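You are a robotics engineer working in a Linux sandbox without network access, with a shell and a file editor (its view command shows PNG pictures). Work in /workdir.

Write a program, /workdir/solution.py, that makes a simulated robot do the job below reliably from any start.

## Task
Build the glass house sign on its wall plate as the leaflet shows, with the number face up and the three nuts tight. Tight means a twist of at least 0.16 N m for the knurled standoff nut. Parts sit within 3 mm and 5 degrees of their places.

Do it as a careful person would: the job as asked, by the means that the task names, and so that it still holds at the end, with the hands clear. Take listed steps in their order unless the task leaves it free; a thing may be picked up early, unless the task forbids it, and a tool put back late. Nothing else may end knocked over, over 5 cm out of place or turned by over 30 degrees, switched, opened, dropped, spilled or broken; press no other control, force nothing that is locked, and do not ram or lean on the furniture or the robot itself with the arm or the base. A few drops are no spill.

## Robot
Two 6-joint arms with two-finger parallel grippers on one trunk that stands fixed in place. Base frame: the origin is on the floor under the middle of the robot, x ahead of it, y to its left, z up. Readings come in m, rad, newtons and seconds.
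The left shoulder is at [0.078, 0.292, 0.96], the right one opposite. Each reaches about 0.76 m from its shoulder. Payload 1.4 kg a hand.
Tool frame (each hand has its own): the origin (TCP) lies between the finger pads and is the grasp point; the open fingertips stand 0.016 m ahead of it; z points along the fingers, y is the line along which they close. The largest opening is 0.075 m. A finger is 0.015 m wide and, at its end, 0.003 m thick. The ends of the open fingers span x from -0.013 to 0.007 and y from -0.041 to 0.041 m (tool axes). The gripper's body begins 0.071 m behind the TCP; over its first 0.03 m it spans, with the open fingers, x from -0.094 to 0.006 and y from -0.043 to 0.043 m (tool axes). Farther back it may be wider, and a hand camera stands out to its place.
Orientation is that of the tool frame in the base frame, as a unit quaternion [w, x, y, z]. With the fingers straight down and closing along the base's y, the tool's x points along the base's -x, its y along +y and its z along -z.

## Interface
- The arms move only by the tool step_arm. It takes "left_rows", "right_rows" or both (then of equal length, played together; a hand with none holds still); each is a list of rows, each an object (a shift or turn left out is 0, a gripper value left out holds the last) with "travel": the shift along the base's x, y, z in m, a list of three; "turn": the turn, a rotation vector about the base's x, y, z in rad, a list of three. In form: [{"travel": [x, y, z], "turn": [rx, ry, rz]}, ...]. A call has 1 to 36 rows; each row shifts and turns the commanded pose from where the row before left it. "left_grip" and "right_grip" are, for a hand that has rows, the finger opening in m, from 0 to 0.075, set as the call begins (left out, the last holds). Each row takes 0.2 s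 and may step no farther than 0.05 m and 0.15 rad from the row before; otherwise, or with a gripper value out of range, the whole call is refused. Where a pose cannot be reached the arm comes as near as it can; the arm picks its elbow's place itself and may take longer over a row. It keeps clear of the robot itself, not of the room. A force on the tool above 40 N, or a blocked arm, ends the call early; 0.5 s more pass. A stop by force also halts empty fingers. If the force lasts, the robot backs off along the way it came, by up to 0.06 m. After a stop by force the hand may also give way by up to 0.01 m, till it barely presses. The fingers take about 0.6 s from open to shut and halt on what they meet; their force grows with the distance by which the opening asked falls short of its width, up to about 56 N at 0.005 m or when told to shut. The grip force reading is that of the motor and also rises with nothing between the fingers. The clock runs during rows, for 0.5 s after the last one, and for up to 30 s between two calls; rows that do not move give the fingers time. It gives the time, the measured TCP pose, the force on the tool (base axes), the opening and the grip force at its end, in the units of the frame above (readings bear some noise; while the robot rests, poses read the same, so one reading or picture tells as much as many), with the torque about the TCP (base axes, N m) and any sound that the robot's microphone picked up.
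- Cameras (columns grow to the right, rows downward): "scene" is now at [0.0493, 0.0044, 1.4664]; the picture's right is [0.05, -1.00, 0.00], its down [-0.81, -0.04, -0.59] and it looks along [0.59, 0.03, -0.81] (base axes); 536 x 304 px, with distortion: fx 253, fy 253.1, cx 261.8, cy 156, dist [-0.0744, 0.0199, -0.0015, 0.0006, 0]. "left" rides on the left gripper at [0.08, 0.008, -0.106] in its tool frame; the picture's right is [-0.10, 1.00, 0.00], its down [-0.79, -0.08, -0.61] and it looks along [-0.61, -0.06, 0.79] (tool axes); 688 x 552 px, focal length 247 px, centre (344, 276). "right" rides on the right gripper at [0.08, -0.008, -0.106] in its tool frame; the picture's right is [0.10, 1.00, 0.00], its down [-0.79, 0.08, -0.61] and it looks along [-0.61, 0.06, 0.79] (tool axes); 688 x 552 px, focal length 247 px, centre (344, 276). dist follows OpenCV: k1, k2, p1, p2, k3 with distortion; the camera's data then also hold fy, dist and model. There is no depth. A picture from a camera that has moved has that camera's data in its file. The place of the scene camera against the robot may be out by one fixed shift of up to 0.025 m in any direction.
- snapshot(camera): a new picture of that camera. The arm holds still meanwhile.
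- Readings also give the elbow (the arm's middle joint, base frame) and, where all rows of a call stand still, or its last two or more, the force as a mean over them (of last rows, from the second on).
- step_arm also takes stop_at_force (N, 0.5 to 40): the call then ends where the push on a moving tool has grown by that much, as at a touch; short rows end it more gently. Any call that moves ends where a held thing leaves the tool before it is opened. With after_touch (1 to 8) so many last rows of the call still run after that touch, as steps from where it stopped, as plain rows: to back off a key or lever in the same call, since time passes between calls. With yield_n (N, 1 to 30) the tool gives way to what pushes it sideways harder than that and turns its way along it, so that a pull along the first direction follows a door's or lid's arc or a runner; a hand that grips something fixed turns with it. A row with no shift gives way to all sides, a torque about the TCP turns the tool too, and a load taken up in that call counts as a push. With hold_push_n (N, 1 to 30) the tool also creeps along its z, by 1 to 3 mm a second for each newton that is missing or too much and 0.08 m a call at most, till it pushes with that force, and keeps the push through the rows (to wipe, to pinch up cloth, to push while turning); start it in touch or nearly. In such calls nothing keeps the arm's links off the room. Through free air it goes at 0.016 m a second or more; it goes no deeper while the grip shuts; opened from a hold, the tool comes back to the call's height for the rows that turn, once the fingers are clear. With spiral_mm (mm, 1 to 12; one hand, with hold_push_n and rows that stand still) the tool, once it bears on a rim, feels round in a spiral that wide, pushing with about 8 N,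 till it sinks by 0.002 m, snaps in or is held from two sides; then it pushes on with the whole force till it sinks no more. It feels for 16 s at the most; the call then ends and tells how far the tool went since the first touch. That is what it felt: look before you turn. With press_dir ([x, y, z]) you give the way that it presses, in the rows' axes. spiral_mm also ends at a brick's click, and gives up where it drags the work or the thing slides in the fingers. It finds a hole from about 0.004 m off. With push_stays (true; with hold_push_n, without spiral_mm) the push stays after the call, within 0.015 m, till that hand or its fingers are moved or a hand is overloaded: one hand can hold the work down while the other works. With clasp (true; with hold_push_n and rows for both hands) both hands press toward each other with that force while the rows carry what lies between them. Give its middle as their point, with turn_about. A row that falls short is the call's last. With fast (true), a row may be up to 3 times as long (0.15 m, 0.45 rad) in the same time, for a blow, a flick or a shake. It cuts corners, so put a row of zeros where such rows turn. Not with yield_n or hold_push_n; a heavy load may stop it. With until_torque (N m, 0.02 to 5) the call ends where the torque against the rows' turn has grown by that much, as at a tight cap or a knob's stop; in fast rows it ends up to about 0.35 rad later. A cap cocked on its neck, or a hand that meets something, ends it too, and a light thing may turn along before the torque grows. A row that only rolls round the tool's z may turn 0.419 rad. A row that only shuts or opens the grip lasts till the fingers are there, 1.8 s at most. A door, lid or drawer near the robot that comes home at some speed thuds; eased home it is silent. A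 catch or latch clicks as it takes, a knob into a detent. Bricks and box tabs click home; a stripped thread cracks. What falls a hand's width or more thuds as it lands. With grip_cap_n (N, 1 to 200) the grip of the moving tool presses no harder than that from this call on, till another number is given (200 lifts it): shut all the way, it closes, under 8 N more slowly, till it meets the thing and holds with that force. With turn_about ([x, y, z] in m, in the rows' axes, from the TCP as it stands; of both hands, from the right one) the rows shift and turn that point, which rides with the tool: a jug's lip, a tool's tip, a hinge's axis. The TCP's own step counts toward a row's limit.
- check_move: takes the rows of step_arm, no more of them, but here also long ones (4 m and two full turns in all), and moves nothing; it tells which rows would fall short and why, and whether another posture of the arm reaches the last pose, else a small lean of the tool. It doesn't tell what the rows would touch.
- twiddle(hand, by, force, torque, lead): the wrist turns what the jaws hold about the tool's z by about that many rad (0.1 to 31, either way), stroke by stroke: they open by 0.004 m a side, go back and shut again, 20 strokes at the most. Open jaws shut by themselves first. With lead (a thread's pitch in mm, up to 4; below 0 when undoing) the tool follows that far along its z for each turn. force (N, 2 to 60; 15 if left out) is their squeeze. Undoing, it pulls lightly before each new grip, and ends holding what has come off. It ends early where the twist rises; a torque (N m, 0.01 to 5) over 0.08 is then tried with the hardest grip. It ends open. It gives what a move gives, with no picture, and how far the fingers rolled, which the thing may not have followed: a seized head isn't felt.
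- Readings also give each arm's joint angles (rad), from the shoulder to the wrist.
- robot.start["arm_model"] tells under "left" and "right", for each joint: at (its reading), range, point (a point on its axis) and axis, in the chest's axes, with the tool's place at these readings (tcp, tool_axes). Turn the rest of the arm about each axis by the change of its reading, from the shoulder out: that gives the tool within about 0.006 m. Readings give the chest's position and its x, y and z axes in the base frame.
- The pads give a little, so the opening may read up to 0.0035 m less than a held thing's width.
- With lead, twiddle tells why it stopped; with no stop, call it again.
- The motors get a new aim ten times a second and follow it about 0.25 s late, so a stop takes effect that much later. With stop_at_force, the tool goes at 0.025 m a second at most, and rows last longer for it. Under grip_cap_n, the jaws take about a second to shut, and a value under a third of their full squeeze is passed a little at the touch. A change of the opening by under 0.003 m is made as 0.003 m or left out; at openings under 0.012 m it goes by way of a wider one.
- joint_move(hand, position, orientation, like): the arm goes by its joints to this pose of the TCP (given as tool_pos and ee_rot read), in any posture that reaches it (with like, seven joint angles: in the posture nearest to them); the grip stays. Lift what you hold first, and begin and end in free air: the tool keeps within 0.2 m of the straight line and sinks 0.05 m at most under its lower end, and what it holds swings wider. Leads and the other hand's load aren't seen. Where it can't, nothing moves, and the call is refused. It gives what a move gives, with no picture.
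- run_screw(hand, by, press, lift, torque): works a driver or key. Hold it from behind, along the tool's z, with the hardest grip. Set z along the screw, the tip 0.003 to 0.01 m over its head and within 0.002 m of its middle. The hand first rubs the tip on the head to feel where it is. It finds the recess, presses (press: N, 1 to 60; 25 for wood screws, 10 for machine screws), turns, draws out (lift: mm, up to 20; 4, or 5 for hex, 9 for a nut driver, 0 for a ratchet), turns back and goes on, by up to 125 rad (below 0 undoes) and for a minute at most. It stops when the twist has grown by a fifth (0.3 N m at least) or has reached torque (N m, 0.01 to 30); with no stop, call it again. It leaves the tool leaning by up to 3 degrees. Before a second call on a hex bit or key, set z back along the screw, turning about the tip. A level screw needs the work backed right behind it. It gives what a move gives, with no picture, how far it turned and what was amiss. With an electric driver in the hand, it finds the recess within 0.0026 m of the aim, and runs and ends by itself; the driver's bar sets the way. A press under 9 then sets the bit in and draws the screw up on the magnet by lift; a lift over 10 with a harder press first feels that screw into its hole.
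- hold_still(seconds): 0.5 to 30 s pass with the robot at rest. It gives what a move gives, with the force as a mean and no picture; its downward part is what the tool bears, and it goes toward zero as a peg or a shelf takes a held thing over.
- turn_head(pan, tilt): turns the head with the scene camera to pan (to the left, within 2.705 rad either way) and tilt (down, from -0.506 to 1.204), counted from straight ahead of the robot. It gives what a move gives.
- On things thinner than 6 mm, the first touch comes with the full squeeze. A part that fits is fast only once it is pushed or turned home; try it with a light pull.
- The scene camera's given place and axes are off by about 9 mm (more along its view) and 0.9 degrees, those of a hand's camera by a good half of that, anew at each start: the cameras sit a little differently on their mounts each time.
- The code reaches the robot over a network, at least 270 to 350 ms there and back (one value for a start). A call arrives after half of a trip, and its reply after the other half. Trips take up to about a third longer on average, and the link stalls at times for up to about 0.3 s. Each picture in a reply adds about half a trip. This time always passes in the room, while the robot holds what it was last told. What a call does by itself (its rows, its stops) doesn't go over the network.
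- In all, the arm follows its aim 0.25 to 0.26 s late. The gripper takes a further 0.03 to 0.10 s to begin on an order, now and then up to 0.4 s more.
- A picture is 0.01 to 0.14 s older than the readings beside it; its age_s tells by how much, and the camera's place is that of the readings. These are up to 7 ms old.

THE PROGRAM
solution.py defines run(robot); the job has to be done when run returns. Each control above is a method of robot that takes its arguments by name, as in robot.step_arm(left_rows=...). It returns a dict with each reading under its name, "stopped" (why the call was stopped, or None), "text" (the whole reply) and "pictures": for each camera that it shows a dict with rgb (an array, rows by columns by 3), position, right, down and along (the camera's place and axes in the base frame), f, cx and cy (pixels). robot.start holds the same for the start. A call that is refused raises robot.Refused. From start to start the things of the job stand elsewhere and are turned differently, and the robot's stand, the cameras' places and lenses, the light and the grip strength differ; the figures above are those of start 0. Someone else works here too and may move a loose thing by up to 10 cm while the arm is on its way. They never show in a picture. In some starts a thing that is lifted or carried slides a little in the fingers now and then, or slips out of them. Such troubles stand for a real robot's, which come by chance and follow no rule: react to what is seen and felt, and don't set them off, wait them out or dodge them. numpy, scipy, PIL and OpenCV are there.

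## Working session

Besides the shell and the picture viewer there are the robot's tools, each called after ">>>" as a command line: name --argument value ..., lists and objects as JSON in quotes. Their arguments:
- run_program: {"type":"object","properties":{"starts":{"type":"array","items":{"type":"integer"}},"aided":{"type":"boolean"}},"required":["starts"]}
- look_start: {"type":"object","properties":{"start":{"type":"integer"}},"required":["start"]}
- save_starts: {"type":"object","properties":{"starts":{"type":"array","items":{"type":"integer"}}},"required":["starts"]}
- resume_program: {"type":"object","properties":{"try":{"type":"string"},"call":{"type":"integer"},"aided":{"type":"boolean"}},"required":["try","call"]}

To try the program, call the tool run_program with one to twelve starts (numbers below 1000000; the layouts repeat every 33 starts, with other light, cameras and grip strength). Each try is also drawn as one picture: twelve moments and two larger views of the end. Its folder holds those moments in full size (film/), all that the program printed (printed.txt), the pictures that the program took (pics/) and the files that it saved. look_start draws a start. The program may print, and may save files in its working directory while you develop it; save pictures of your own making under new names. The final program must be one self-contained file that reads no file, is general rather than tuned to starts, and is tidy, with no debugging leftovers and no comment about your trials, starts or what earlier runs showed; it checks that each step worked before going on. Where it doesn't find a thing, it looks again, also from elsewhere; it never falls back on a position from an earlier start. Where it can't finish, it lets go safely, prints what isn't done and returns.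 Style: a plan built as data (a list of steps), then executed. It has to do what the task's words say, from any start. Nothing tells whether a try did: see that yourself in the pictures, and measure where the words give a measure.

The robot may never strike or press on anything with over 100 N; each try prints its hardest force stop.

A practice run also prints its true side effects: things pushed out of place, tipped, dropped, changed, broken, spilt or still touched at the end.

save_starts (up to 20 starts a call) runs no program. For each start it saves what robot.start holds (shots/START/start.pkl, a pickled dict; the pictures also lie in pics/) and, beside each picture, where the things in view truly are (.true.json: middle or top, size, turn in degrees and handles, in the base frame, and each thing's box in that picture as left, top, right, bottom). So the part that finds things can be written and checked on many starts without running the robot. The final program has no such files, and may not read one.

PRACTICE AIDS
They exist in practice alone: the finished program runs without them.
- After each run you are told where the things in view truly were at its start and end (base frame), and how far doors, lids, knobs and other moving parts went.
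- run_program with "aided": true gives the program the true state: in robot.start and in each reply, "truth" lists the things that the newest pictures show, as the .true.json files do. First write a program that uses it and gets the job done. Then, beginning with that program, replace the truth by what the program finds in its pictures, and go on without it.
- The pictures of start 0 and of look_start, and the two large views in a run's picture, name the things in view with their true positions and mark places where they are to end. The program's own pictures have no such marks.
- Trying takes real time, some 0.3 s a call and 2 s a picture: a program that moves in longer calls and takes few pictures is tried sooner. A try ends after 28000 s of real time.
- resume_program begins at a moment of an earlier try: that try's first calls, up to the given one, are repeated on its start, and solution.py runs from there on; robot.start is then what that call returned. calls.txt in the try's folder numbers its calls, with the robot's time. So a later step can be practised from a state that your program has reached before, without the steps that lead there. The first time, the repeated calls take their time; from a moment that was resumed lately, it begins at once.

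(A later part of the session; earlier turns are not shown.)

```bash
cd /workdir && cat kit.py find.py devlog.py dev_solution.py
```

```text
from vis import *

# The kit, in the board's frame: its origin is on the mat under the wall plate's middle.
STUDS = [0.05 * np.array([np.cos(a), np.sin(a), 0]) for a in np.radians([0, 120, 240])]
MAT_TOP = 0.76
STUD_TOP = 0.123
POST_TOP = 0.06
PLATE_PLACE = (0.0008, 0.0002, 0.0004)
POSTS = {"green": (0.02, 0.235), "clear": (0.02, -0.235)}
MAT_FRONT, MAT_BACK, MAT_SIDE = -0.179, 0.137, 0.347
ROW_X = -0.13
ROW_Y = {"long": (0.206, 0.258, 0.31), "short": (0.05, 0.102, 0.154),
         "bush": (-0.05, -0.102, -0.154), "nut": (-0.206, -0.258, -0.31)}
RADIUS = {"long": 0.0093, "short": 0.0093, "bush": 0.0103, "nut": 0.0113, "green": 0.0673, "clear": 0.0824}
HEIGHT = {"long": 0.028, "short": 0.016, "bush": 0.005, "nut": 0.0145, "green": 0.005, "clear": 0.005}
SEAT = {"long": 0.0552, "green": 0.0834, "short": 0.0886, "clear": 0.1047, "bush": 0.1098, "nut": 0.1148}
WEIGHT = {"long": 0.15, "short": 0.1, "bush": 0.0, "nut": 0.15, "green": 1.75, "clear": 2.6}
SMALL, TWO_ENDED = ("long", "short", "bush", "nut"), ("bush", "nut")
# How far a part's foot reaches under its origin.
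FOOT = {"long": 0, "short": 0, "bush": 0.0038, "nut": 0, "green": 0, "clear": 0}
# Runs of the outline of the number on the clear disc, in mm, with the paint on their left.
NUMBER = [[(-15.7, 27.3), (-16.1, 3.8)], [(-10.6, 5.2), (-10.4, 19.2)], [(7.7, 12.4), (-10.5, 27.7)],
          [(-5.7, 17.6), (7.6, 6.2), (16.1, 3.9), (23.1, 7.1), (26.0, 14.6)], [(24.5, -28.9), (24.9, -5.4)],
          [(19.4, -6.8), (19.1, -21.3)], [(17.6, -22.3), (-16.1, -7.7)], [(-16.2, -13.4), (22.5, -29.6)]]


def box(lo, hi):
    return np.array([(x, y, z) for x in (lo[0], hi[0]) for y in (lo[1], hi[1]) for z in (lo[2], hi[2])])


def board_shapes():
    """The mat's rim, the nest, the posts and the bushes' holders; then the board, the table and the leaflet's room."""
    rim = [line([MAT_BACK, -MAT_SIDE, 0], [MAT_BACK, MAT_SIDE, 0], X, MAT),
           line([MAT_FRONT, -MAT_SIDE, -0.001], [MAT_FRONT, MAT_SIDE, -0.001], -X, MAT)]
    rim += [line([MAT_FRONT, s * MAT_SIDE, 0], [MAT_BACK, s * MAT_SIDE, 0], s * Y, MAT) for s in (-1, 1)]
    nest = [(0.058 * np.cos(a), 0.058 * np.sin(a)) for a in np.radians(np.arange(30, 360, 60))]
    return ([Marks(Edges.join(rim)), Block(nest, 0, 0.05, WOOD, top=False)]
            + [Cylinder(0.0338, 0, POST_TOP, WOOD, at=at, top=False) for at in POSTS.values()]
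            + [Cylinder(0.0086, 0, 0.012, WOOD, at=(ROW_X, y), top=False) for y in ROW_Y["bush"]]
            + [Lump(box((-0.181, -0.35, -0.02), (0.14, 0.35, -0.001))), Lump(box((-0.4, -0.7, -0.06), (0.4, 0.7, -0.02))),
               Lump(box((0.15, -0.35, -0.02), (0.3, 0.35, 0.25)))])


def plate_shapes():
    shapes = [Block([s[:2] for s in STUDS], 0.05, SEAT["long"], ANY, rounding=0.0148)]
    for s in STUDS:
        shapes += [Cylinder(0.003, SEAT["long"] + 0.001, STUD_TOP - 0.002, ANY, at=s, top=False, bottom=False),
                   Cylinder(0.0018, STUD_TOP - 0.001, STUD_TOP, ANY, at=s, bottom=False)]
    return shapes


def part_shapes(kind, contrast=LIGHT):
    """A part's shapes. Its origin is the middle of its underside (of a bush: of its flange's underside)."""
    r, h = RADIUS[kind], HEIGHT[kind]
    if kind == "nut":
        return [Cylinder(r, 0, h - 0.0015, contrast, top=False), Cylinder(r - 0.0013, h - 0.0015, h, contrast, bottom=False)]
    if kind == "bush":
        return [Cylinder(r, 0, h, contrast), Cylinder(0.0049, -FOOT[kind], 0, contrast, top=False)]
    if kind == "green":
        return [Cylinder(r, 0, h, GREEN), Marks(Edges.join([circle(0.005, s + h * Z, MINT) for s in STUDS]), Z)]
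    if kind == "clear":
        inner = circle(0.0715, h * Z)
        paint = [circle(0.0755, h * Z, LIGHT), Edges(inner.points, inner.step, -inner.out, LIGHT)]
        for run in NUMBER:
            p = np.c_[np.array(run) * 1e-3, np.full(len(run), h)]
            paint += [line(a, b, np.cross(unit(b - a), Z), LIGHT, 0.0003) for a, b in zip(p, p[1:])]
        return [Cylinder(r, 0, h, MINT), Marks(Edges.join(paint), Z)]
    return [Cylinder(r, 0, h, contrast)]


def bore_marks(kind):
    """The dark mouths of a small part's bore; a nut is closed at its top."""
    ends = [(-FOOT[kind], -Z)] + [(HEIGHT[kind], Z)] * (kind != "nut")
    return [Marks(circle(0.0034, z * Z, DARK), way) for z, way in ends]


class Part(Body):
    """A loose part of the kit, till it has a stud."""

    def __init__(self, kind, pose, parent):
        super().__init__(kind, pose, parent, part_shapes(kind), resting(1.5, 1.5 if kind in POSTS else 0.02))
        self.stud, self.home = None, pose

    def middle(self):
        return self.world()(HEIGHT[self.name] / 2 * Z)

    def axis(self):
        return self.world().R[:, 2]

    def width(self, R):
        """Its width between the fingers of a tool with these axes."""
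        return HEIGHT[self.name] + FOOT[self.name] if abs(self.axis() @ R[:, 1]) > 0.7 else 2 * RADIUS[self.name]


def rest_place(kind, i=0):
    """Where the kit's layout has a part."""
    if kind in POSTS:
        return np.array([*POSTS[kind], POST_TOP])
    return np.array([ROW_X, ROW_Y[kind][i], 0.012 if kind == "bush" else 0.0])


# A finger in the tool's frame, in mm (x, y outward from its pad, z): runs of its outline with their outward ways,
# and the corners of its two convex pieces.
FINGER = [([(-6.7, 0, 14.7), (-16, 0, 5), (-26, 0.5, -6.7), (-39.4, 1.3, -23.1)], (-1, 0, 1)),
          ([(5.9, 3.2, 14), (5.9, 6.3, -4), (6, 7.7, -11.7), (5.9, 16.3, -31.9), (6, 22.9, -47.9)], (0, 1, 0)),
          ([(5, 0, 16), (-7, 0, 16)], (0, -1, 0.3)),
          ([(6, 0.3, 16), (6, 2.7, 16)], (0, 0, 1))]
FINGER_PIECES = [[(6, 0, 16), (-8, 0, 16), (6, 3, 16), (-8, 3, 16), (6, 0, -12), (6, 8, -12), (-31, 0, -12), (-31, 8, -12)],
                 [(6, 0, -12), (6, 8, -12), (-31, 0, -12), (-31, 8, -12), (6, 0, -70), (6, 30, -60), (-60, 0, -45),
                  (-94, 0, -70), (-94, 25, -70)]]


def on_finger(points, side, opening):
    return (np.array(points) * 1e-3 + opening / 2 * Y) * [1, side, 1]


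def finger_marks(opening):
    runs = []
    for side in (-1, 1):
        for points, out in FINGER:
            p = on_finger(points, side, opening)
            runs += [line(a, b, np.array(out) * [1, side, 1], DARK, 0.0002) for a, b in zip(p, p[1:])]
    return [Marks(Edges.join(runs))]


@lru_cache(64)
def gripper_shapes(opening, margin=0.0):
    """The fingers, grown by a margin, the gripper's body and the wrist."""
    grown = box([-margin] * 3, [margin] * 3) if margin else np.zeros((1, 3))
    fingers = [Lump((on_finger(piece, side, opening)[:, None] + grown).reshape(-1, 3))
               for side in (-1, 1) for piece in FINGER_PIECES]
    return fingers + [Lump(box((-0.096, -0.046, -0.101), (0.008, 0.046, -0.069))), Lump(box((-0.08, -0.036, -0.23), (-0.008, 0.036, -0.1)))]


def camera_shapes(mount):
    """The hand camera's housing and its stalk."""
    housing = mount(box([-0.012, -0.012, -0.02], [0.012, 0.012, 0.002]))
    return [Lump(housing), Lump(np.r_[box((0.0, -0.006, -0.098), (0.008, 0.006, -0.082)), mount.p + box([-0.006] * 3, [0.006] * 3)])]
from arm import *


def supports(things):
    """Points on the table and on the tops of the things, with room above them for a small part."""
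    board = things[0].pose
    grid = board(list(product(np.arange(-0.33, 0.2, 0.004), np.arange(-0.52, 0.52, 0.004), [0]))) * [1, 1, 0]
    solids = [(body.world(), shape) for body in things if body.name not in SMALL for shape in body.solids()]
    points = []
    for place, shape in solids:
        top = place(shape.cloud)[:, 2].max()
        if top < board.p[2] + STUD_TOP - 0.005:
            points.append(grid[outside(shape, place.inv()(grid + (top - 0.002) * Z)) < 0] + top * Z)
    points = np.concatenate(points)
    for place, shape in solids:
        points = points[outside(shape, place.inv()(points + 0.008 * Z)) > 0.004]
    return points


def paleness(view, points):
    """How much paler the picture is at these points than a part's width from them; nan where they are not in view."""
    pc = view.camera.world().inv()(points)
    uv, size = view.picture.project(pc), 0.012 * view.picture.f[0] / np.maximum(pc[:, 2], 0.02)
    seen = (pc[:, 2] > 0.05) & view.picture.inside(uv, 10)
    seen[seen] = view.clear(points[seen])
    for body in view.bodies:
        if body.name in SMALL:
            seen &= np.linalg.norm(uv - view.pixels(body.middle()), axis=1) > size
    right = unit(np.cross(pc, Y))
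    around = np.stack([np.cos(a) * right + np.sin(a) * np.cross(unit(pc), right) for a in np.arange(12) * np.pi / 6], 1)
    blue = cv2.GaussianBlur(view.picture.img[..., 2], (0, 0), 1.5)
    inner, outer = (np.concatenate([view.picture.sample(some, blue) for some in np.array_split(view.picture.project(pc[:, None] + r * around), 4)])
                    for r in (0.0055, 0.02))
    inner, outer = inner.mean(1), np.sort(outer, 1)[:, 7]
    return np.where(seen, (inner - outer) / (0.1 + inner + outer), np.nan)


def blobs(views, points, near, count):
    """The points at which the pictures agree best on a pale thing that the model lacks, with a leaning to near ones."""
    pale = np.array([paleness(view, points + 0.008 * Z) for view in views])
    score = np.nansum(np.tanh(4 * pale), 0) / (np.isfinite(pale).sum(0) + 1) - np.linalg.norm((points - near)[:, :2], axis=1)
    found = []
    for _ in range(count):
        found.append(points[score.argmax()])
        score[np.linalg.norm(points - found[-1], axis=1) < 0.014] = -np.inf
    return found


def rest_poses(kind, point, turns):
    """The ways in which a small part may rest on a point."""
    h, two_ended = HEIGHT[kind], kind in TWO_ENDED
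    poses = [Pose(point + FOOT[kind] * Z)] + [Pose(point + h * Z, rot(np.pi * X))] * two_ended
    for angle in np.arange(0, np.pi * (1 + two_ended), np.pi / turns):
        R = rot(angle * Z) @ rot(np.pi / 2 * Y)
        poses.append(Pose(point + RADIUS[kind] * Z - h / 2 * R[:, 2], R))
    return poses


Match = namedtuple("Match", "evidence score pose")


def match(views, kind, poses, moves):
    """The best fit of a small part to the pictures, from any of these poses by any of these moves."""
    body = Part(kind, None, None)
    body.shapes = part_shapes(kind, PALE) + bore_marks(kind)
    views = [View(view.picture, view.camera, view.bodies + [body]) for view in views]
    matches = []
    for body.pose in poses:
        score = scan(views, body, moves, spacing=1)
        matches.append(Match((score - 0.3) * sum(len(view.uv) for view in views), score, body.pose))
    return max(matches, key=lambda m: m.evidence)
import pickle, time, builtins, os
import numpy as np
np.set_printoptions(linewidth=200, suppress=True, precision=4, legacy="1.25")
T0 = time.time()
os.getcwd() == "/workdir" or os.makedirs("log", exist_ok=True)
STATE = dict(calls=0, move=0.0, pic=0.0, pics=0, n=0, recent=[], reply={}, truth=None)


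def note(*a):
    with open("dev.txt", "a") as f:
        builtins.print(*a, file=f)


def fmt(d):
    d = np.asarray(d)
    return "[" + " ".join("%.1f" % v for v in d[:3] * 1e3) + (" ; " + " ".join("%.1f" % v for v in np.degrees(d[3:])) if len(d) > 3 else "") + "]"


class Spy:
    def __init__(self, robot):
        self.robot, self.start, self.Refused = robot, robot.start, robot.Refused
        for t in robot.start.get("truth") or []:
            if "board" in t["name"]:
                STATE["C"] = np.array([t["centre"][0] + 0.02, t["centre"][1], 0.76])

    def __getattr__(self, name):
        def call(**k):
            t = time.time()
            STATE["calls"] += 1
            r = getattr(self.robot, name)(**k)
            if r.get("truth"):
                STATE["truth"] = r["truth"]
                for x in r["truth"]:
                    if "board" in x["name"] and "C" not in STATE:
                        STATE["C"] = np.array([x["centre"][0] + 0.02, x["centre"][1], 0.76])
            if name == "snapshot":
                STATE["pic"] += time.time() - t
                STATE["pics"] += 1
                STATE["recent"] = STATE["recent"][-3:] + [(k["camera"], r["pictures"][k["camera"]])]
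            else:
                STATE["move"] += time.time() - t
                STATE["reply"] = {a: b for a, b in r.items() if a not in ("pictures", "truth")}
                odd = [l for l in r["text"].split("\n") if ("reach" in l or "sound" in l or "stop" in l or "heard" in l or "left the" in l) and "so far" not in l]
                if odd:
                    note("   !!", r["time"], odd)
            return r
        return call


def state(c):
    B = c.bodies() + [a.camera for a in c.arms]
    return [(b.name, b.pose.p, b.pose.R, B.index(b.parent) if b.parent else None) for b in B], [a.opening for a in c.arms]


def record(c, kind, tag, n, views=None, priors=None, seek=None):
    if kind == "state":
        STATE["before"] = state(c)
        return
    STATE["n"] += 1
    B = c.bodies()
    pickle.dump(dict(tag=tag, before=STATE["before"], state=state(c), pics=STATE["recent"][-n:], truth=STATE["truth"], reply=STATE["reply"],
                     priors={B.index(b): (p.p, p.R, cov) for b, (p, cov) in priors.items() if b in B}), open("log/%03d.pkl" % STATE["n"], "wb"))
    from vis import agreement, Pose
    out = []
    for k, b in enumerate(B):
        if b in priors and (b.name in ("left", "right") or b in (seek or ())):
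            was = Pose(*STATE["before"][0][k][1:3])
            tool = b.name in ("left", "right")
            out.append(f"| {b.name} {fmt(b.pose.minus(was))} " + "/".join("%.2f" % (agreement([v], None if tool else [b]) or -1) for v in views if not tool or v.camera.parent is b))
    note("look#%d" % STATE["n"], tag, *out)


NAMES = {"long": "long", "short": "short", "bush": "bush", "nut": "nut", "green": "green", "clear": "clear", "plate": "plate"}


def truth(c, body):
    """True place relative to the true board, mm."""
    if not STATE["truth"] or STATE.get("C") is None:
        return ""
    p = c.board.pose.inv()(body.middle() if hasattr(body, "middle") else body.world().p)
    T = [t for t in STATE["truth"] if NAMES[body.name] in t["name"]]
    if not T:
        return ""
    t = min(T, key=lambda t: np.linalg.norm(t["centre"] - STATE["C"] - p))
    return f"true {np.round((t['centre'] - STATE['C']) * 1e3).astype(int)} y{t['yaw']:.0f} t{t['tilt']}"


def checkpoint(c, name):
    robot, c.robot = c.robot, None
    pickle.dump((c, {k: STATE[k] for k in ("calls", "n", "C") if k in STATE}), open(f"ck_{name}.pkl", "wb"))
    c.robot = robot
    note(f"=== {name}: calls {STATE['calls']} sim {STATE['reply'].get('time')} real {time.time() - T0:.0f} cpu {time.process_time():.0f} move {STATE['move']:.0f} pic {STATE['pic']:.0f}/{STATE['pics']}")


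def nut_yaw(c, nut):
    T = [t for t in STATE["truth"] or [] if "nut" in t["name"]]
    if not T or "C" not in STATE:
        return 0
    p = c.board.pose.inv()(nut.middle())
    return min(T, key=lambda t: np.linalg.norm(t["centre"] - STATE["C"] - p))["yaw"]


def dump(c):
    STATE["troubles"] = STATE.get("troubles", 0) + 1
    for part in c.lost + [p for a in c.arms for p in c.held(a)]:
        for t in STATE["truth"] or []:
            if NAMES[part.name] in t["name"] and "C" in STATE:
                note("    is", part.name, np.round((t["centre"] - STATE["C"]) * 1e3).astype(int), "y", t["yaw"], "t", t["tilt"])
    checkpoint(c, "t%d" % STATE["troubles"])
import os, sys, traceback
os.environ["OMP_NUM_THREADS"] = "1"
sys.path.insert(0, "/workdir")
import job
from job import *


def run(robot):
    try:
        job.run(Spy(robot))
    except Exception:
        note(traceback.format_exc())
```

```bash
cd /workdir && for s in 0 28 31 4 6 8; do echo "--- $s"; grep -E "^  (set|done) \[.*\] \[|gauge bush|^  low" runs/020_start$s/dev.txt | tail -22 | cut -c1-130; done
```

```text
--- 0
  low [0.7 2.0 90.6] [0.5 1.7 90.4] [0.8 1.7 90.9] true [ 1  2 94] y-91 t0
  low [0.7 1.7 86.6] [0.0 0.6 86.6] [1.3 0.6 87.0] true [ 1  1 90] y-91 t0
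  low [1.1 1.3 86.1] [0.6 0.4 86.0] [1.6 0.4 86.4] true [ 1  1 89] y-91 t0
  low [1.5 -0.5 86.0] [1.4 -0.6 85.6] [1.5 -0.6 86.0] true [ 1  0 89] y-92 t0
  low [-0.3 0.2 83.7] [-0.2 0.3 83.5] [-0.3 0.3 83.3] true [ 0  0 87] y-92 t0
  set [-0.1 0.1 83.1] [-0.1 0.2 83.4] [-0.2 0.2 83.3] true [ 0  0 87] y-92 t0
  done [-0.2 0.2 83.4] [-0.4 -0.2 83.4] [-0.1 -0.2 83.4] true [ 0  0 86] y-92 t0
  low [-0.5 -1.2 112.8] [-0.3 -0.9 112.8] [-0.7 -0.9 112.8] true [  0  -1 116] y-90 t0
  low [0.4 -1.2 111.1] [0.7 -0.6 111.2] [0.1 -0.6 111.2] true [  1  -1 114] y-90 t0
  low [0.8 -0.0 108.3] [1.0 0.4 107.9] [0.5 0.4 108.2] true [  1   0 111] y-90 t0
  low [-0.0 -0.2 106.3] [0.2 0.2 106.0] [-0.2 0.2 106.0] true [  1   0 109] y-90 t0
  set [-1.5 1.0 104.4] [-1.7 0.7 104.6] [-1.4 0.7 104.5] true [ -1   1 107] y-89 t0
  done [-1.5 1.1 104.7] [-1.7 0.8 104.7] [-1.3 0.8 104.7] true [ -1   1 107] y-89 t0
  gauge bush 0 112.3 9 0.35 true [ 50   0 114] y-7 t6
  gauge bush 1 108.8 50 0.57 true [-25  44 110] y7 t0
  gauge bush 2 109.3 61 0.62 true [-25 -43 110] y6 t0
  gauge bush 0 108.8 13 0.38 true [ 50   1 110] y-2 t0
  gauge bush 1 109.3 59 0.61 true [-25  44 110] y2 t0
  gauge bush 2 109.3 68 0.66 true [-24 -43 110] y7 t0
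--- 28
  low [2.0 0.9 91.4] [1.9 0.8 91.3] [2.1 0.8 91.2] true [ 2  0 95] y-91 t0
  low [1.2 1.8 88.5] [0.9 1.3 88.1] [1.5 1.3 88.1] true [ 1  1 92] y-91 t0
  low [0.4 0.0 87.2] [0.4 0.1 87.0] [0.3 0.1 86.8] true [ 0  0 90] y-91 t0
  low [0.2 0.2 85.0] [0.2 0.2 84.8] [0.2 0.2 84.6] true [ 0  0 88] y-91 t0
  set [-0.0 0.5 83.2] [-0.2 0.1 83.2] [0.2 0.1 83.2] true [ 0  0 86] y-91 t0
  done [-0.2 0.5 83.4] [-0.5 -0.0 83.4] [0.2 -0.0 83.4] true [ 0  0 86] y-91 t0
  low [0.0 -0.2 113.6] [0.2 0.0 113.5] [-0.1 0.0 113.4] true [  0   0 117] y-89 t0
  low [0.4 -0.1 110.9] [0.4 0.1 110.7] [0.3 0.1 110.7] true [  1   0 114] y-89 t0
  low [0.7 -0.0 109.0] [0.7 -0.0 108.9] [0.7 -0.0 108.8] true [  1   0 112] y-89 t0
  low [-0.8 1.3 110.0] [-1.1 0.7 109.3] [-0.5 0.7 109.3] true [  0   1 113] y-89 t1
  low [0.3 -0.3 106.2] [0.4 -0.2 106.2] [0.2 -0.2 105.9] true [  1   0 109] y-89 t0
  set [0.2 -0.4 104.2] [0.2 -0.2 104.3] [0.1 -0.2 104.4] true [  1   0 108] y-89 t0
  done [-0.0 -0.1 104.7] [0.1 0.1 104.7] [-0.2 0.1 104.7] true [  1   0 107] y-89 t0
  gauge bush 0 108.8 -0 0.30 true [ 50   0 110] y11 t0
  gauge bush 1 108.8 66 0.68 true [-25  43 110] y7 t0
  gauge bush 2 109.3 73 0.70 true [-25 -44 110] y8 t0
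--- 31
  low [1.1 2.2 89.2] [0.7 1.4 88.9] [1.6 1.4 88.9] true [ 0  1 92] y-90 t0
  low [0.1 1.2 88.6] [-0.2 0.5 88.2] [0.5 0.5 88.3] true [-1  0 91] y-90 t0
  low [0.4 0.3 85.0] [0.1 -0.2 84.7] [0.7 -0.2 84.8] true [ 0  0 88] y-91 t0
  set [-0.1 0.7 83.2] [-0.1 0.6 83.4] [0.0 0.6 83.4] true [-1  0 87] y-91 t0
  done [-0.6 0.4 83.4] [-0.7 0.1 83.4] [-0.5 0.1 83.4] true [-1  0 86] y-91 t0
  low [0.3 -0.2 112.7] [0.2 -0.3 112.3] [0.4 -0.3 112.0] true [  1  -1 115] y-89 t0
  low [0.3 -0.2 110.9] [0.1 -0.5 110.5] [0.5 -0.5 110.5] true [  1  -1 113] y-89 t0
  low [-0.0 0.3 110.4] [-0.2 0.0 110.1] [0.1 0.0 110.0] true [  0   0 113] y-89 t0
  low [-0.3 0.4 109.0] [-0.5 0.1 108.9] [-0.1 0.1 108.7] true [  0   0 112] y-89 t0
  low [-0.5 0.3 105.5] [-0.7 -0.0 105.5] [-0.3 0.0 105.6] true [  0   0 108] y-89 t0
  low [0.4 -0.5 106.9] [0.6 -0.2 106.8] [0.3 -0.2 106.7] true [  1   0 109] y-90 t0
  set [0.3 -0.6 104.8] [0.4 -0.3 104.8] [0.2 -0.3 104.6] true [  1  -1 107] y-90 t0
  done [-0.6 -1.4 104.7] [-0.6 -1.3 104.7] [-0.7 -1.3 104.7] true [  0  -1 107] y-90 t0
  gauge bush 0 112.3 16 0.51 true [ 50   0 114] y18 t5
  gauge bush 1 112.3 38 0.70 true [-25  43 114] y20 t4
  gauge bush 2 113.3 38 0.72 true [-25 -44 114] y14 t3
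  gauge bush 0 110.3 20 0.56 true [ 49   0 110] y28 t0
  gauge bush 1 109.8 5 0.35 true [-26  42 110] y27 t0
  gauge bush 2 112.3 41 0.75 true [-25 -44 110] y27 t0
  gauge bush 0 109.8 22 0.58 true [ 49   0 110] y33 t0
  gauge bush 1 109.8 29 0.60 true [-26  43 110] y21 t0
  gauge bush 2 111.3 38 0.71 true [-25 -44 110] y18 t0
--- 4
  low [1.4 0.6 91.7] [1.3 0.4 91.5] [1.5 0.4 91.7] true [ 2  1 95] y-91 t0
  low [0.4 0.9 88.1] [0.3 0.7 87.9] [0.5 0.7 88.1] true [ 1  1 91] y-91 t0
  low [0.1 0.6 85.5] [0.0 0.6 85.4] [0.1 0.6 85.6] true [ 0  1 89] y-91 t0
  low [0.6 -1.8 86.9] [0.8 -1.4 86.2] [0.4 -1.4 86.3] true [ 1 -1 90] y-91 t1
  low [0.3 -1.7 86.2] [0.5 -1.4 85.7] [0.1 -1.3 86.1] true [ 0 -1 89] y-91 t0
  low [-0.8 -0.3 83.6] [-0.5 0.2 83.4] [-1.1 0.2 83.4] true [-1  0 87] y-91 t0
  set [-0.5 0.2 83.1] [-0.5 0.1 83.3] [-0.5 0.1 83.4] true [ 0  0 86] y-91 t0
  done [-1.3 0.7 83.4] [-1.7 -0.0 83.4] [-0.9 -0.0 83.4] true [-1  0 86] y-90 t0
  low [0.3 1.6 110.6] [-0.1 1.0 110.7] [0.6 1.0 110.9] true [  0   2 114] y-89 t0
  low [1.1 -0.5 111.3] [1.0 -0.6 111.1] [1.1 -0.6 110.8] true [  1   0 114] y-89 t0
  low [-0.1 -0.9 108.2] [-0.2 -1.0 107.8] [-0.0 -1.0 108.0] true [  0  -1 111] y-89 t0
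  low [0.1 -0.7 107.1] [-0.0 -0.9 106.7] [0.2 -0.9 106.8] true [  0   0 110] y-89 t0
  low [0.2 -0.3 107.0] [0.1 -0.4 106.6] [0.3 -0.4 106.7] true [  0   0 110] y-89 t0
  set [0.5 1.1 104.0] [0.7 1.4 104.2] [0.3 1.4 104.1] true [  0   2 108] y-89 t0
  done [0.1 0.9 104.7] [0.5 1.6 104.7] [-0.2 1.6 104.7] true [  0   2 107] y-90 t0
  gauge bush 0 112.3 5 0.33 true [ 50   0 114] y-2 t7
  gauge bush 1 112.8 62 0.64 true [-26  43 114] y10 t4
  gauge bush 2 113.3 89 0.81 true [-25 -43 114] y10 t1
  gauge bush 0 108.8 -28 0.11 true [ -6 -55 133] y-170 t180
  gauge bush 1 110.8 -60 -0.03 true [-72 -36 133] y-95 t0
  gauge bush 2 113.3 -41 0.07 true [ -6 -55 133] y-170 t180
--- 6
  low [0.7 -0.3 90.2] [0.8 -0.2 90.3] [0.7 -0.2 90.3] true [ 1  0 94] y-92 t0
  low [0.7 -0.3 89.6] [0.7 -0.2 89.0] [0.6 -0.2 89.2] true [ 1  0 93] y-92 t1
  low [-0.3 -0.3 85.8] [-0.1 -0.0 85.3] [-0.5 -0.0 85.3] true [ 0  0 89] y-92 t1
  set [-0.5 -0.0 83.2] [-0.4 0.1 83.3] [-0.5 0.1 83.3] true [ 0  0 87] y-92 t0
  done [-0.4 0.0 83.4] [-0.4 0.1 83.4] [-0.5 0.1 83.4] true [ 0  0 86] y-92 t0
  low [0.5 0.5 112.8] [0.4 0.4 112.6] [0.6 0.4 112.5] true [  1   0 116] y-90 t0
  low [0.1 0.3 111.3] [0.1 0.2 111.0] [0.2 0.2 110.8] true [  0   0 114] y-90 t0
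  low [1.0 -0.9 109.8] [1.2 -0.6 109.5] [0.8 -0.6 109.3] true [  1  -1 113] y-90 t0
  low [0.8 -0.9 109.0] [1.0 -0.5 108.8] [0.6 -0.5 108.7] true [  1  -1 112] y-90 t0
  low [-0.0 0.9 105.1] [-0.1 0.7 105.3] [0.1 0.7 104.9] true [  0   1 108] y-90 t0
  low [-0.0 1.0 105.0] [-0.2 0.7 105.2] [0.1 0.7 104.9] true [  0   1 108] y-90 t0
  low [0.1 -0.5 104.4] [0.2 -0.4 104.6] [0.1 -0.4 104.3] true [  0   0 108] y-90 t0
  set [0.1 -0.4 104.3] [0.1 -0.3 104.5] [0.0 -0.3 104.6] true [  0   0 108] y-90 t0
  done [-0.1 -0.2 104.7] [-0.1 -0.2 104.7] [-0.1 -0.2 104.7] true [  0   0 107] y-90 t0
  gauge bush 0 109.3 24 0.46 true [ 50   0 110] y13 t0
  gauge bush 1 109.3 55 0.62 true [-24  43 110] y21 t0
  gauge bush 2 109.3 71 0.68 true [-24 -43 110] y6 t0
--- 8
  low [0.9 -0.8 91.6] [1.1 -0.4 91.7] [0.6 -0.4 91.3] true [ 1 -1 95] y-91 t0
  low [0.5 0.8 89.6] [0.3 0.5 89.2] [0.6 0.5 89.3] true [ 0  0 93] y-91 t0
  low [0.3 1.0 88.6] [-0.0 0.6 88.5] [0.5 0.6 88.4] true [ 0  0 92] y-91 t0
  low [-1.1 -0.7 83.4] [-0.8 -0.3 83.4] [-1.3 -0.3 83.4] true [-1 -1 87] y-91 t0
  low [-0.3 -0.7 84.6] [-0.2 -0.5 84.4] [-0.4 -0.5 84.7] true [ 0 -1 88] y-91 t0
  set [-0.0 0.1 83.2] [-0.1 -0.1 83.4] [0.1 -0.1 83.3] true [ 0  0 87] y-91 t0
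  done [-0.0 -0.1 83.4] [-0.2 -0.4 83.4] [0.1 -0.4 83.4] true [ 0  0 86] y-91 t0
  low [0.9 -0.6 112.1] [1.0 -0.3 111.3] [0.7 -0.3 111.1] true [  1  -1 115] y-90 t1
  low [-0.3 0.0 106.6] [-0.3 -0.0 106.4] [-0.3 -0.0 106.6] true [  0   0 110] y-89 t0
  set [0.6 0.4 104.3] [0.6 0.4 104.4] [0.6 0.4 104.4] true [  1   0 108] y-89 t0
  done [0.5 0.7 104.7] [0.4 0.6 104.7] [0.5 0.6 104.7] true [  1   0 107] y-89 t0
  gauge bush 0 109.3 2 0.31 true [ 50   1 110] y17 t0
  gauge bush 1 109.3 55 0.60 true [-25  43 110] y5 t0
  gauge bush 2 112.8 72 0.68 true [-25 -43 114] y4 t7
  gauge bush 0 108.8 -1 0.29 true [ 49   0 110] y36 t0
  gauge bush 1 109.3 51 0.58 true [-26  43 110] y2 t0
  gauge bush 2 108.8 67 0.66 true [-25 -43 110] y5 t0
```

```bash
cd /workdir && grep -n "!!" runs/020_start*/dev.txt | cut -c1-260 | head -40; grep -n -B12 -A6 "40 N\|force" runs/020_start4/dev.txt | cut -c1-200 | tail -40
```

```text
runs/020_start0/dev.txt:364:   !! 825.8 ['stopped in row 7 (right hand): the torque grew by the amount asked; the commanded pose is now the measured one']
runs/020_start0/dev.txt:368:   !! 834.9 ['stopped in row 3 (right hand): the torque grew by the amount asked; the commanded pose is now the measured one']
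runs/020_start0/dev.txt:372:   !! 845.0 ['stopped in row 3 (right hand): the torque grew by the amount asked; the commanded pose is now the measured one']
runs/020_start0/dev.txt:376:   !! 853.0 ['stopped in row 3 (right hand): the torque grew by the amount asked; the commanded pose is now the measured one']
runs/020_start0/dev.txt:380:   !! 861.9 ['stopped in row 3 (right hand): the torque grew by the amount asked; the commanded pose is now the measured one']
runs/020_start0/dev.txt:384:   !! 871.0 ['stopped in row 3 (right hand): the torque grew by the amount asked; the commanded pose is now the measured one']
runs/020_start0/dev.txt:388:   !! 880.2 ['stopped in row 3 (right hand): the torque grew by the amount asked; the commanded pose is now the measured one']
runs/020_start0/dev.txt:392:   !! 889.6 ['stopped in row 4 (right hand): the torque grew by the amount asked; the commanded pose is now the measured one']
runs/020_start0/dev.txt:396:   !! 898.5 ['stopped in row 2 (right hand): the torque grew by the amount asked; the commanded pose is now the measured one']
runs/020_start0/dev.txt:400:   !! 909.2 ['stopped in row 3 (right hand): the torque grew by the amount asked; the commanded pose is now the measured one']
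runs/020_start0/dev.txt:486:   !! 1211.5 ['stopped in row 9 (left hand): the torque grew by the amount asked; the commanded pose is now the measured one']
runs/020_start0/dev.txt:490:   !! 1220.9 ['stopped in row 2 (left hand): the torque grew by the amount asked; the commanded pose is now the measured one']
runs/020_start0/dev.txt:494:   !! 1228.5 ['stopped in row 3 (left hand): the torque grew by the amount asked; the commanded pose is now the measured one']
runs/020_start0/dev.txt:498:   !! 1236.3 ['stopped in row 3 (left hand): the torque grew by the amount asked; the commanded pose is now the measured one']
runs/020_start0/dev.txt:502:   !! 1244.2 ['stopped in row 3 (left hand): the torque grew by the amount asked; the commanded pose is now the measured one']
runs/020_start0/dev.txt:588:   !! 1544.2 ['stopped in row 3 (right hand): the torque grew by the amount asked; the commanded pose is now the measured one']
runs/020_start0/dev.txt:592:   !! 1552.3 ['stopped in row 2 (right hand): the torque grew by the amount asked; the commanded pose is now the measured one']
runs/020_start0/dev.txt:596:   !! 1561.5 ['stopped in row 3 (right hand): the torque grew by the amount asked; the commanded pose is now the measured one']
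runs/020_start0/dev.txt:600:   !! 1570.1 ['stopped in row 2 (right hand): the torque grew by the amount asked; the commanded pose is now the measured one']
runs/020_start0/dev.txt:604:   !! 1577.8 ['stopped in row 2 (right hand): the torque grew by the amount asked; the commanded pose is now the measured one']
runs/020_start0/dev.txt:608:   !! 1587.4 ['stopped in row 3 (right hand): the torque grew by the amount asked; the commanded pose is now the measured one']
runs/020_start0/dev.txt:612:   !! 1595.2 ['stopped in row 2 (right hand): the torque grew by the amount asked; the commanded pose is now the measured one']
runs/020_start0/dev.txt:616:   !! 1603.1 ['stopped in row 2 (right hand): the torque grew by the amount asked; the commanded pose is now the measured one']
runs/020_start0/dev.txt:620:   !! 1611.0 ['stopped in row 2 (right hand): the torque grew by the amount asked; the commanded pose is now the measured one']
runs/020_start0/dev.txt:624:   !! 1618.7 ['stopped in row 2 (right hand): the torque grew by the amount asked; the commanded pose is now the measured one']
runs/020_start1/dev.txt:134:   !! 279.2 ['left hand out of reach, approached as far as the arm can: row 5 (row 5: the arm would meet the other arm; short by 0.013 m and 0.052 rad)', 'right hand out of reach, approached as far as the arm can: row 5 (row 5: the 
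runs/020_start1/dev.txt:138:   !! 283.1 ['left hand out of reach, approached as far as the arm can: row 2 (row 2: the arm would meet the other arm; short by 0.009 m and 0.035 rad)']
runs/020_start1/dev.txt:142:   !! 284.4 ['left hand out of reach, approached as far as the arm can: row 1 (row 1: the arm would meet the other arm; short by 0.035 m and 0.087 rad)', 'right hand out of reach, approached as far as the arm can: row 1 (row 1: the 
runs/020_start1/dev.txt:146:   !! 285.6 ['left hand out of reach, approached as far as the arm can: row 1 (row 1: the arm would meet the other arm; short by 0.036 m and 0.087 rad)', 'right hand out of reach, approached as far as the arm can: row 1 (row 1: the 
runs/020_start1/dev.txt:149:   !! 286.8 ['stopped in row 2 (left hand): the arm was blocked (hand on the other arm); the commanded pose is now the measured one']
runs/020_start2/dev.txt:54:   !! 98.3 ['heard: thud', 'stopped in row 7 (left hand): the held thing left the tool; the commanded pose is now the measured one']
runs/020_start2/dev.txt:73:   !! 148.2 ['right hand out of reach, approached as far as the arm can: row 5 (row 5: the arm would meet the other arm; short by 0.023 m and 0.035 rad)']
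runs/020_start2/dev.txt:79:   !! 149.4 ['right hand out of reach, approached as far as the arm can: row 1 (row 1: the arm would meet the other arm; short by 0.028 m and 0.035 rad)']
runs/020_start2/dev.txt:85:   !! 150.6 ['right hand out of reach, approached as far as the arm can: row 1 (row 1: the arm would meet the other arm; short by 0.025 m and 0.035 rad)']
runs/020_start28/dev.txt:519:   !! 1098.7 ['stopped in row 4 (left hand): the torque grew by the amount asked; the commanded pose is now the measured one']
runs/020_start28/dev.txt:523:   !! 1109.3 ['stopped in row 3 (left hand): the torque grew by the amount asked; the commanded pose is now the measured one']
runs/020_start28/dev.txt:527:   !! 1120.5 ['stopped in row 2 (left hand): the torque grew by the amount asked; the commanded pose is now the measured one']
runs/020_start28/dev.txt:531:   !! 1129.3 ['stopped in row 2 (left hand): the torque grew by the amount asked; the commanded pose is now the measured one']
runs/020_start28/dev.txt:535:   !! 1137.5 ['stopped in row 2 (left hand): the torque grew by the amount asked; the commanded pose is now the measured one']
runs/020_start28/dev.txt:539:   !! 1144.6 ['stopped in row 2 (left hand): the torque grew by the amount asked; the commanded pose is now the measured one']
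277-look#99 peer | right [-0.8 1.5 0.6 ; 0.0 -0.0 0.1] 0.86
278-look#100 peer | left [-0.8 -1.0 0.7 ; -0.1 -0.1 -0.1] 0.84
279-  gauge bush 0 112.3 5 0.33 true [ 50   0 114] y-2 t7
280-  gauge bush 1 112.8 62 0.64 true [-26  43 114] y10 t4
281-  gauge bush 2 113.3 89 0.81 true [-25 -43 114] y10 t1
282-   hold there 0 left -35 0 -90 0.07 0.08
283-look#101 disc hover | clear [-0.1 0.0 -0.0 ; 0.0 -0.0 -0.0] 0.79 | left [0.2 1.6 1.6 ; -0.1 0.2 -0.1] 0.72
284-look#102 disc near | clear [0.1 -0.0 -0.0 ; -0.0 -0.0 -0.0] 0.59 | left [-0.6 1.0 0.9 ; -0.0 -0.1 -0.1] 0.75
285-  settle left [1.5 -1.2 0.2]
286-look#103 disc at | left [-0.6 -0.6 0.4 ; -0.1 0.1 -0.1] 0.76
287-  settle left [-0.3 -1.2 -1.2] [-0.5 -0.1 -0.4]
288-  rim true [  0   2 107] y-90 t0 opening 0.005
289:   !! 540.1 ['heard: thud', 'stopped in row 14 (left hand): the force on the tool passed its limit at 40 N (the readings are from after the stop); the commanded pose is now the measured one']
290-  settle left [0.5 -0.2 3.1] [0.4 -0.2 4.6] [1.0 -0.4 4.3] [0.8 -0.3 3.9] [0.5 -0.3 3.3] [0.4 -0.3 2.6]
291-  trials 0.42 0.43 0.43 0.43 0.31 0.32 0.43 0.43
292-look#104 peer | left [0.3 0.1 -0.5 ; 0.0 -0.2 0.1] 0.43
293-  trials 0.30 0.30 0.39 0.26 0.25 0.32 0.31 0.31
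294-look#105 peer | right [7.4 8.1 -19.2 ; 1.7 1.4 2.4] 0.42
295-  gauge bush 0 108.8 -28 0.11 true [ -6 -55 133] y-170 t180
```

```bash
cd /workdir && ls runs/020_start4 | head -50; head -c 1500 runs/020_start4/calls.txt; for s in 0 28 31; do grep "===" runs/020_start$s/dev.txt | cut -c1-110; done | head -70
```

```text
calls.txt
ck_00.pkl
ck_01.pkl
ck_02.pkl
ck_03.pkl
ck_04.pkl
ck_05.pkl
ck_06.pkl
ck_07.pkl
ck_08.pkl
ck_09.pkl
ck_10.pkl
ck_11.pkl
ck_12.pkl
ck_13.pkl
ck_t1.pkl
ck_t2.pkl
dev.txt
film
film.png
log
pics
printed.txt
solution.py
1 2.2 s step_arm
2 3.6 s turn_head
3 4.0 s snapshot
4 11.0 s step_arm
5 11.4 s snapshot
6 11.9 s snapshot
7 13.8 s step_arm
8 14.2 s snapshot
9 14.7 s snapshot
10 16.6 s step_arm
11 17.1 s snapshot
12 17.7 s snapshot
13 20.4 s step_arm
14 20.9 s snapshot
15 21.4 s snapshot
16 28.5 s step_arm
17 28.9 s snapshot
18 29.4 s snapshot
19 34.6 s step_arm
20 35.0 s snapshot
21 37.2 s step_arm
22 37.6 s snapshot
23 39.5 s step_arm
24 40.6 s step_arm
25 44.0 s step_arm
26 47.9 s step_arm
27 48.2 s snapshot
28 48.8 s snapshot
29 51.1 s step_arm
30 51.5 s snapshot
31 52.0 s snapshot
32 53.6 s step_arm
33 54.0 s snapshot
34 54.5 s snapshot
35 56.7 s step_arm
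36 57.7 s step_arm
37 58.8 s step_arm
38 59.2 s snapshot
39 59.7 s snapshot
40 62.8 s step_arm
41 65.1 s step_arm
42 65.5 s snapshot
43 66.0 s snapshot
44 71.0 s step_arm
45 71.4 s snapshot
46 73.9 s step_arm
47 74.3 s snapshot
48 76.0 s step_arm
49 79.4 s step_arm
50 83.3 s step_arm
51 83.7 s snapshot
52 84.2 s snapshot
53 86.3 s step_arm
54 86.7 s snapshot
55 87.2 s snapshot
56 89.2 s step_arm
57 90.3 s step_arm
58 90.7 s snapshot
59 91.2 s snapshot
60 94.2 s step_arm
61 96.5 s step_arm
62 97.0 s snapshot
63 97.5 s snapshot
64 102.6 s step_arm
65 103.0 s snapshot
66 105.4 s step_arm
67 105.8 s snapshot
68 107.4 s step_arm
69 108.5 s step_arm
70 112.0 s step_arm
71 116.3 s step_arm
72 116.7 s snapshot
73 117.3 s snapshot
74 119.6 s step_arm
75 120.0 s snapshot
76 120.5 s snapshot
77 122.3 s step_arm
78 122.7 s snapshot
79 123.2 s sna=== 00: calls 3 sim 3.5 real 13 cpu 4 move 5 pic 1/1
=== 01: calls 12 sim 15.8 real 38 cpu 5 move 20 pic 11/7
=== 02: calls 18 sim 23.7 real 57 cpu 7 move 29 pic 19/11
=== 03: calls 37 sim 52.8 real 158 cpu 11 move 105 pic 39/21
=== 04: calls 56 sim 81.5 real 249 cpu 14 move 171 pic 61/31
=== 05: calls 76 sim 112.1 real 331 cpu 17 move 230 pic 80/41
=== 06: calls 122 sim 175.2 real 599 cpu 32 move 406 pic 150/67
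=== 07: calls 145 sim 208.7 real 715 cpu 36 move 494 pic 172/79
=== 08: calls 164 sim 236.2 real 795 cpu 40 move 550 pic 192/89
=== 09: calls 183 sim 264.6 real 887 cpu 44 move 622 pic 208/99
=== 10: calls 225 sim 324.7 real 1146 cpu 59 move 811 pic 263/121
=== 11: calls 253 sim 367.9 real 1319 cpu 69 move 951 pic 286/133
=== 12: calls 273 sim 398.1 real 1445 cpu 73 move 1053 pic 306/143
=== 13: calls 292 sim 425.4 real 1529 cpu 77 move 1113 pic 327/153
=== 14: calls 311 sim 478.7 real 1928 cpu 81 move 1497 pic 337/160
=== 15: calls 479 sim 914.1 real 4804 cpu 102 move 4279 pic 412/192
=== 16: calls 595 sim 1249.0 real 6667 cpu 118 move 6084 pic 455/217
=== 17: calls 736 sim 1624.0 real 8807 cpu 136 move 8149 pic 514/246
=== t1: calls 740 sim 1631.8 real 8823 cpu 137 move 8161 pic 517/248
=== t2: calls 744 sim 1639.0 real 8836 cpu 138 move 8170 pic 520/250
=== t3: calls 748 sim 1646.1 real 8848 cpu 139 move 8179 pic 522/252
=== t4: calls 752 sim 1653.2 real 8860 cpu 140 move 8187 pic 525/254
=== 00: calls 3 sim 3.5 real 12 cpu 4 move 5 pic 1/1
=== 01: calls 12 sim 15.8 real 39 cpu 5 move 20 pic 13/7
=== 02: calls 18 sim 23.4 real 59 cpu 7 move 30 pic 20/11
=== 03: calls 41 sim 55.0 real 165 cpu 11 move 107 pic 45/23
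=== 04: calls 61 sim 84.2 real 278 cpu 14 move 192 pic 70/33
=== 05: calls 80 sim 113.1 real 363 cpu 18 move 256 pic 87/43
=== 06: calls 121 sim 167.6 real 608 cpu 28 move 423 pic 146/65
=== 07: calls 148 sim 205.3 real 735 cpu 33 move 514 pic 177/79
=== 08: calls 170 sim 236.2 real 831 cpu 38 move 584 pic 198/91
=== 09: calls 205 sim 278.9 real 1003 cpu 44 move 716 pic 232/107
=== 10: calls 251 sim 342.6 real 1245 cpu 61 move 891 pic 281/131
=== 11: calls 286 sim 387.4 real 1467 cpu 69 move 1069 pic 318/147
=== 12: calls 314 sim 426.3 real 1582 cpu 74 move 1155 pic 342/161
=== 13: calls 334 sim 454.3 real 1665 cpu 77 move 1218 pic 358/171
=== 14: calls 338 sim 464.2 real 1681 cpu 78 move 1231 pic 361/173
=== 15: calls 664 sim 1149.4 real 6142 cpu 134 move 5507 pic 493/236
=== 16: calls 774 sim 1474.2 real 7812 cpu 148 move 7127 pic 530/258
=== 17: calls 911 sim 1835.2 real 10022 cpu 164 move 9265 pic 588/286
=== t1: calls 915 sim 1842.6 real 10036 cpu 165 move 9275 pic 592/288
=== t2: calls 919 sim 1849.6 real 10053 cpu 166 move 9287 pic 596/290
=== t3: calls 923 sim 1856.5 real 10069 cpu 166 move 9299 pic 599/292
=== t4: calls 927 sim 1863.4 real 10081 cpu 167 move 9307 pic 602/294
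=== 00: calls 3 sim 4.2 real 14 cpu 4 move 6 pic 1/1
=== 01: calls 12 sim 16.2 real 37 cpu 4 move 20 pic 11/7
=== 02: calls 18 sim 26.7 real 63 cpu 8 move 32 pic 17/11
=== 03: calls 37 sim 56.6 real 189 cpu 12 move 129 pic 41/21
=== 04: calls 57 sim 87.8 real 275 cpu 15 move 193 pic 60/31
=== 05: calls 85 sim 127.0 real 401 cpu 20 move 283 pic 92/45
=== 06: calls 123 sim 181.4 real 602 cpu 30 move 417 pic 140/67
=== 07: calls 152 sim 223.2 real 764 cpu 35 move 543 pic 171/81
=== 08: calls 173 sim 255.4 real 862 cpu 39 move 619 pic 189/91
=== 09: calls 192 sim 284.9 real 964 cpu 42 move 690 pic 215/101
=== 10: calls 237 sim 350.5 real 1256 cpu 60 move 901 pic 278/127
=== 11: calls 287 sim 420.0 real 1636 cpu 74 move 1203 pic 342/149
=== 12: calls 317 sim 461.8 real 1792 cpu 79 move 1332 pic 365/161
=== 13: calls 361 sim 518.8 real 2044 cpu 85 move 1546 pic 398/177
=== 14: calls 390 sim 605.3 real 2894 cpu 91 move 2374 pic 414/186
=== 15: calls 710 sim 1299.7 real 7297 cpu 135 move 6615 pic 535/249
=== 16: calls 875 sim 1695.5 real 9780 cpu 156 move 8991 pic 622/290
=== t1: calls 1108 sim 2211.0 real 13163 cpu 181 move 12259 pic 716/337
=== 17: calls 1196 sim 2352.9 real 14101 cpu 189 move 13163 pic 742/353
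=== t2: calls 1198 sim 2355.0 real 14107 cpu 190 move 13167 pic 743/354
=== t3: calls 1200 sim 2357.2 real 14112 cpu 190 move 13170 pic 744/355
=== t4: calls 1202 sim 2359.3 real 14116 cpu 191 move 13173 pic 746/356
=== t5: calls 1204 sim 2361.5 real 14121 cpu 191 move 13176 pic 748/357
```

```bash
cd /workdir && cat replay.py; grep -n -A32 "## 11 " runs/020_start0/dev.txt | cut -c1-170
```

```text
from arm import *
from show import sheet
import pickle,glob,sys
from m0 import draw
def load(run,n): return pickle.load(open(f'/workdir/runs/{run}/log/{int(n):03d}.pkl','rb'))
def build(state):
    S,ops=state; B=[]
    for name,p,R,par in S:
        sh=board_shapes() if name=='board' else plate_shapes() if name=='plate' else part_shapes(name,ANY if par is not None and par>0 and name not in POSTS else LIGHT) if name in RADIUS else gripper_shapes(round(ops[name=='right'],3),0.0012) if name!='camera' else []
        B.append(Body(name,Pose(p,R),None,sh))
    for b,s in zip(B,S): b.parent=None if s[3] is None else B[s[3]]
    return B
def views(e,which='state'):
    B=build(e[which]); V=[]
    for cam,p in e['pics']:
        v=View(Picture(p),B[-2+(cam=='right')],B[:-2]); v.search(2); v.tag=f"{cam[0]} {e['tag']}"; V.append(v)
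    return B,V
def label(im,t):
    im=np.ascontiguousarray(im); cv2.putText(im,t,(3,14),0,0.5,(0,0,255),1); return im
if __name__=='__main__':
    # run cols scale half centre(hand letter, p plate or f full) overlay looks
    run,cols,scale,half,who,over=sys.argv[1:7]; ims=[]
    for n in sys.argv[7:]:
        only=n[-1] if n[-1] in 'lr' else None; n=n.rstrip('lr')
        B,V=views(load(run,n))
        for v in V:
            if only and v.tag[0]!=only: continue
            if over=='0': v.edges=v.edges[:1]; v.owner=v.owner[:1]; v.weight=v.weight[:1]; v.found=v.found[:1]; v.normal=v.normal[:1]
            c=None if who=='f' else ((B[1].world()([0,0,0.1]) if who=='p' else B[-4+(who=='r')].world()([0.006,0,0.016])-0.012*Z),int(half))
            ims.append(label(draw(v,int(scale),crop=c),n+' '+v.tag))
    sheet(ims,int(cols))
180:## 11 bush on stud 1
181-plan bush 0 right 54 31 26 0.115
182-look#68 hover | bush [0.2 -0.4 -0.0 ; -0.0 -0.0 0.0] 0.95 | right [0.3 1.6 -0.1 ; -0.0 -0.1 0.2] 0.75
183-look#69 grasp | bush [0.0 -0.1 -0.0 ; -0.0 -0.0 -0.0] 0.89 | right [1.7 -2.6 0.2 ; -0.0 0.1 -0.3] 0.68
184-  settle right [-1.0 2.6 -6.1] [-0.6 1.4 -1.6] [-0.4 1.0 0.4]
185-  grasp miss [1.0 -0.6 -0.2] true [-130  -50   13] y0 t0 opening 0.0197 10.2
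186-  watch left 85 0.25 0 65
187-look#70 over | bush [-0.4 0.0 0.4 ; -0.0 -0.9 0.0] 0.73/0.93 | left [-1.1 -0.1 0.2 ; -0.1 0.0 -0.0] 0.80 | right [0.7 -2.2 -1.2 ; 0.0 0.1 -0.1] 0.54
188-look#71 aim | bush [0.0 -0.0 0.1 ; -0.0 -0.3 0.0] 0.84/0.95 | left [0.0 0.1 0.0 ; 0.0 -0.0 0.0] 0.81 | right [-0.2 0.3 0.3 ; 0.1 -0.0 0.0] 0.50
189-  aim [0.9 -1.0 131.8] true [ 51  -1 133] y-6 t1
190-  down [1.4 0.1 126.1] 
191-  down [1.0 0.4 126.4] 
192-  down [1.2 -0.0 126.1] 
193-  down [1.2 0.1 126.3] 
194-  trials 0.48 0.48 0.45 0.22 0.46 0.48 0.47 0.48
195-look#72 aim | bush [-0.0 0.0 -0.0 ; -0.0 1.8 0.0] 0.83/0.88 | left [-0.2 -0.1 -0.1 ; 0.0 0.0 0.0] 0.80 | right [-0.3 0.2 -0.1 ; -0.1 -0.0 0.1] 0.49
196-  aim [0.3 0.8 132.9] true [ 51   1 134] y-7 t4
197-  down [-0.2 -0.3 121.7] 
198-  trials 0.48 0.46 0.48 0.48 0.48 0.47 0.48 0.45
199-look#73 fed | bush [0.1 0.1 -0.2 ; -0.0 1.2 0.0] 0.74/0.93 | left [-0.0 -0.0 0.2 ; -0.0 -0.0 -0.0] 0.79 | right [0.1 0.7 -0.1 ; -0.1 0.1 -0.0] 0.48
200-  fed [-0.3 0.6 121.6] true [ 50   0 123] y-7 t3
201-  trials 0.49 0.48 0.48 0.47 0.48 0.47 0.48 0.48
202-  moved bush [0.0 -0.0 3.0 ; 0.0 0.0 0.0]
203-look#74 done | bush [-0.3 -0.0 3.6 ; -0.0 -0.0 -0.0] 0.70/0.77 | left [-0.0 0.0 0.0 ; -0.0 0.0 0.0] 0.77 | right [0.0 -0.5 -1.4 ; 0.1 -0.0 -0.2] 0.51
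204-  done [-0.3 -0.0 113.4] 0.73 true [ 50   0 114] y-7 t6 true [13  0 87] y-90 t0 [0.9 -0.8 0.4 ; -0.1 -0.1 -0.2]
205-=== 11: calls 253 sim 367.9 real 1319 cpu 69 move 951 pic 286/133
206-## 12 bush on stud 2
207-plan bush 1 right 45 25 33 0.115
208-look#75 hover | bush [0.1 -0.1 -0.0 ; 0.0 0.0 0.0] 0.98 | right [1.0 -0.8 0.3 ; 0.1 -0.1 -0.3] 0.68
209-look#76 grasp | bush [-0.3 -0.1 -0.0 ; -0.0 -0.0 0.0] 0.91 | right [0.9 -1.2 0.5 ; 0.1 -0.1 -0.1] 0.65
210-  settle right [0.0 -0.0 -7.1] [-0.2 -0.2 -2.2] [0.7 0.8 0.7]
211-  grasp miss [-1.1 -0.4 -1.4] true [-130 -102   13] y0 t0 opening 0.0202 8.8
212-  watch left 85 0.25 0 55
```

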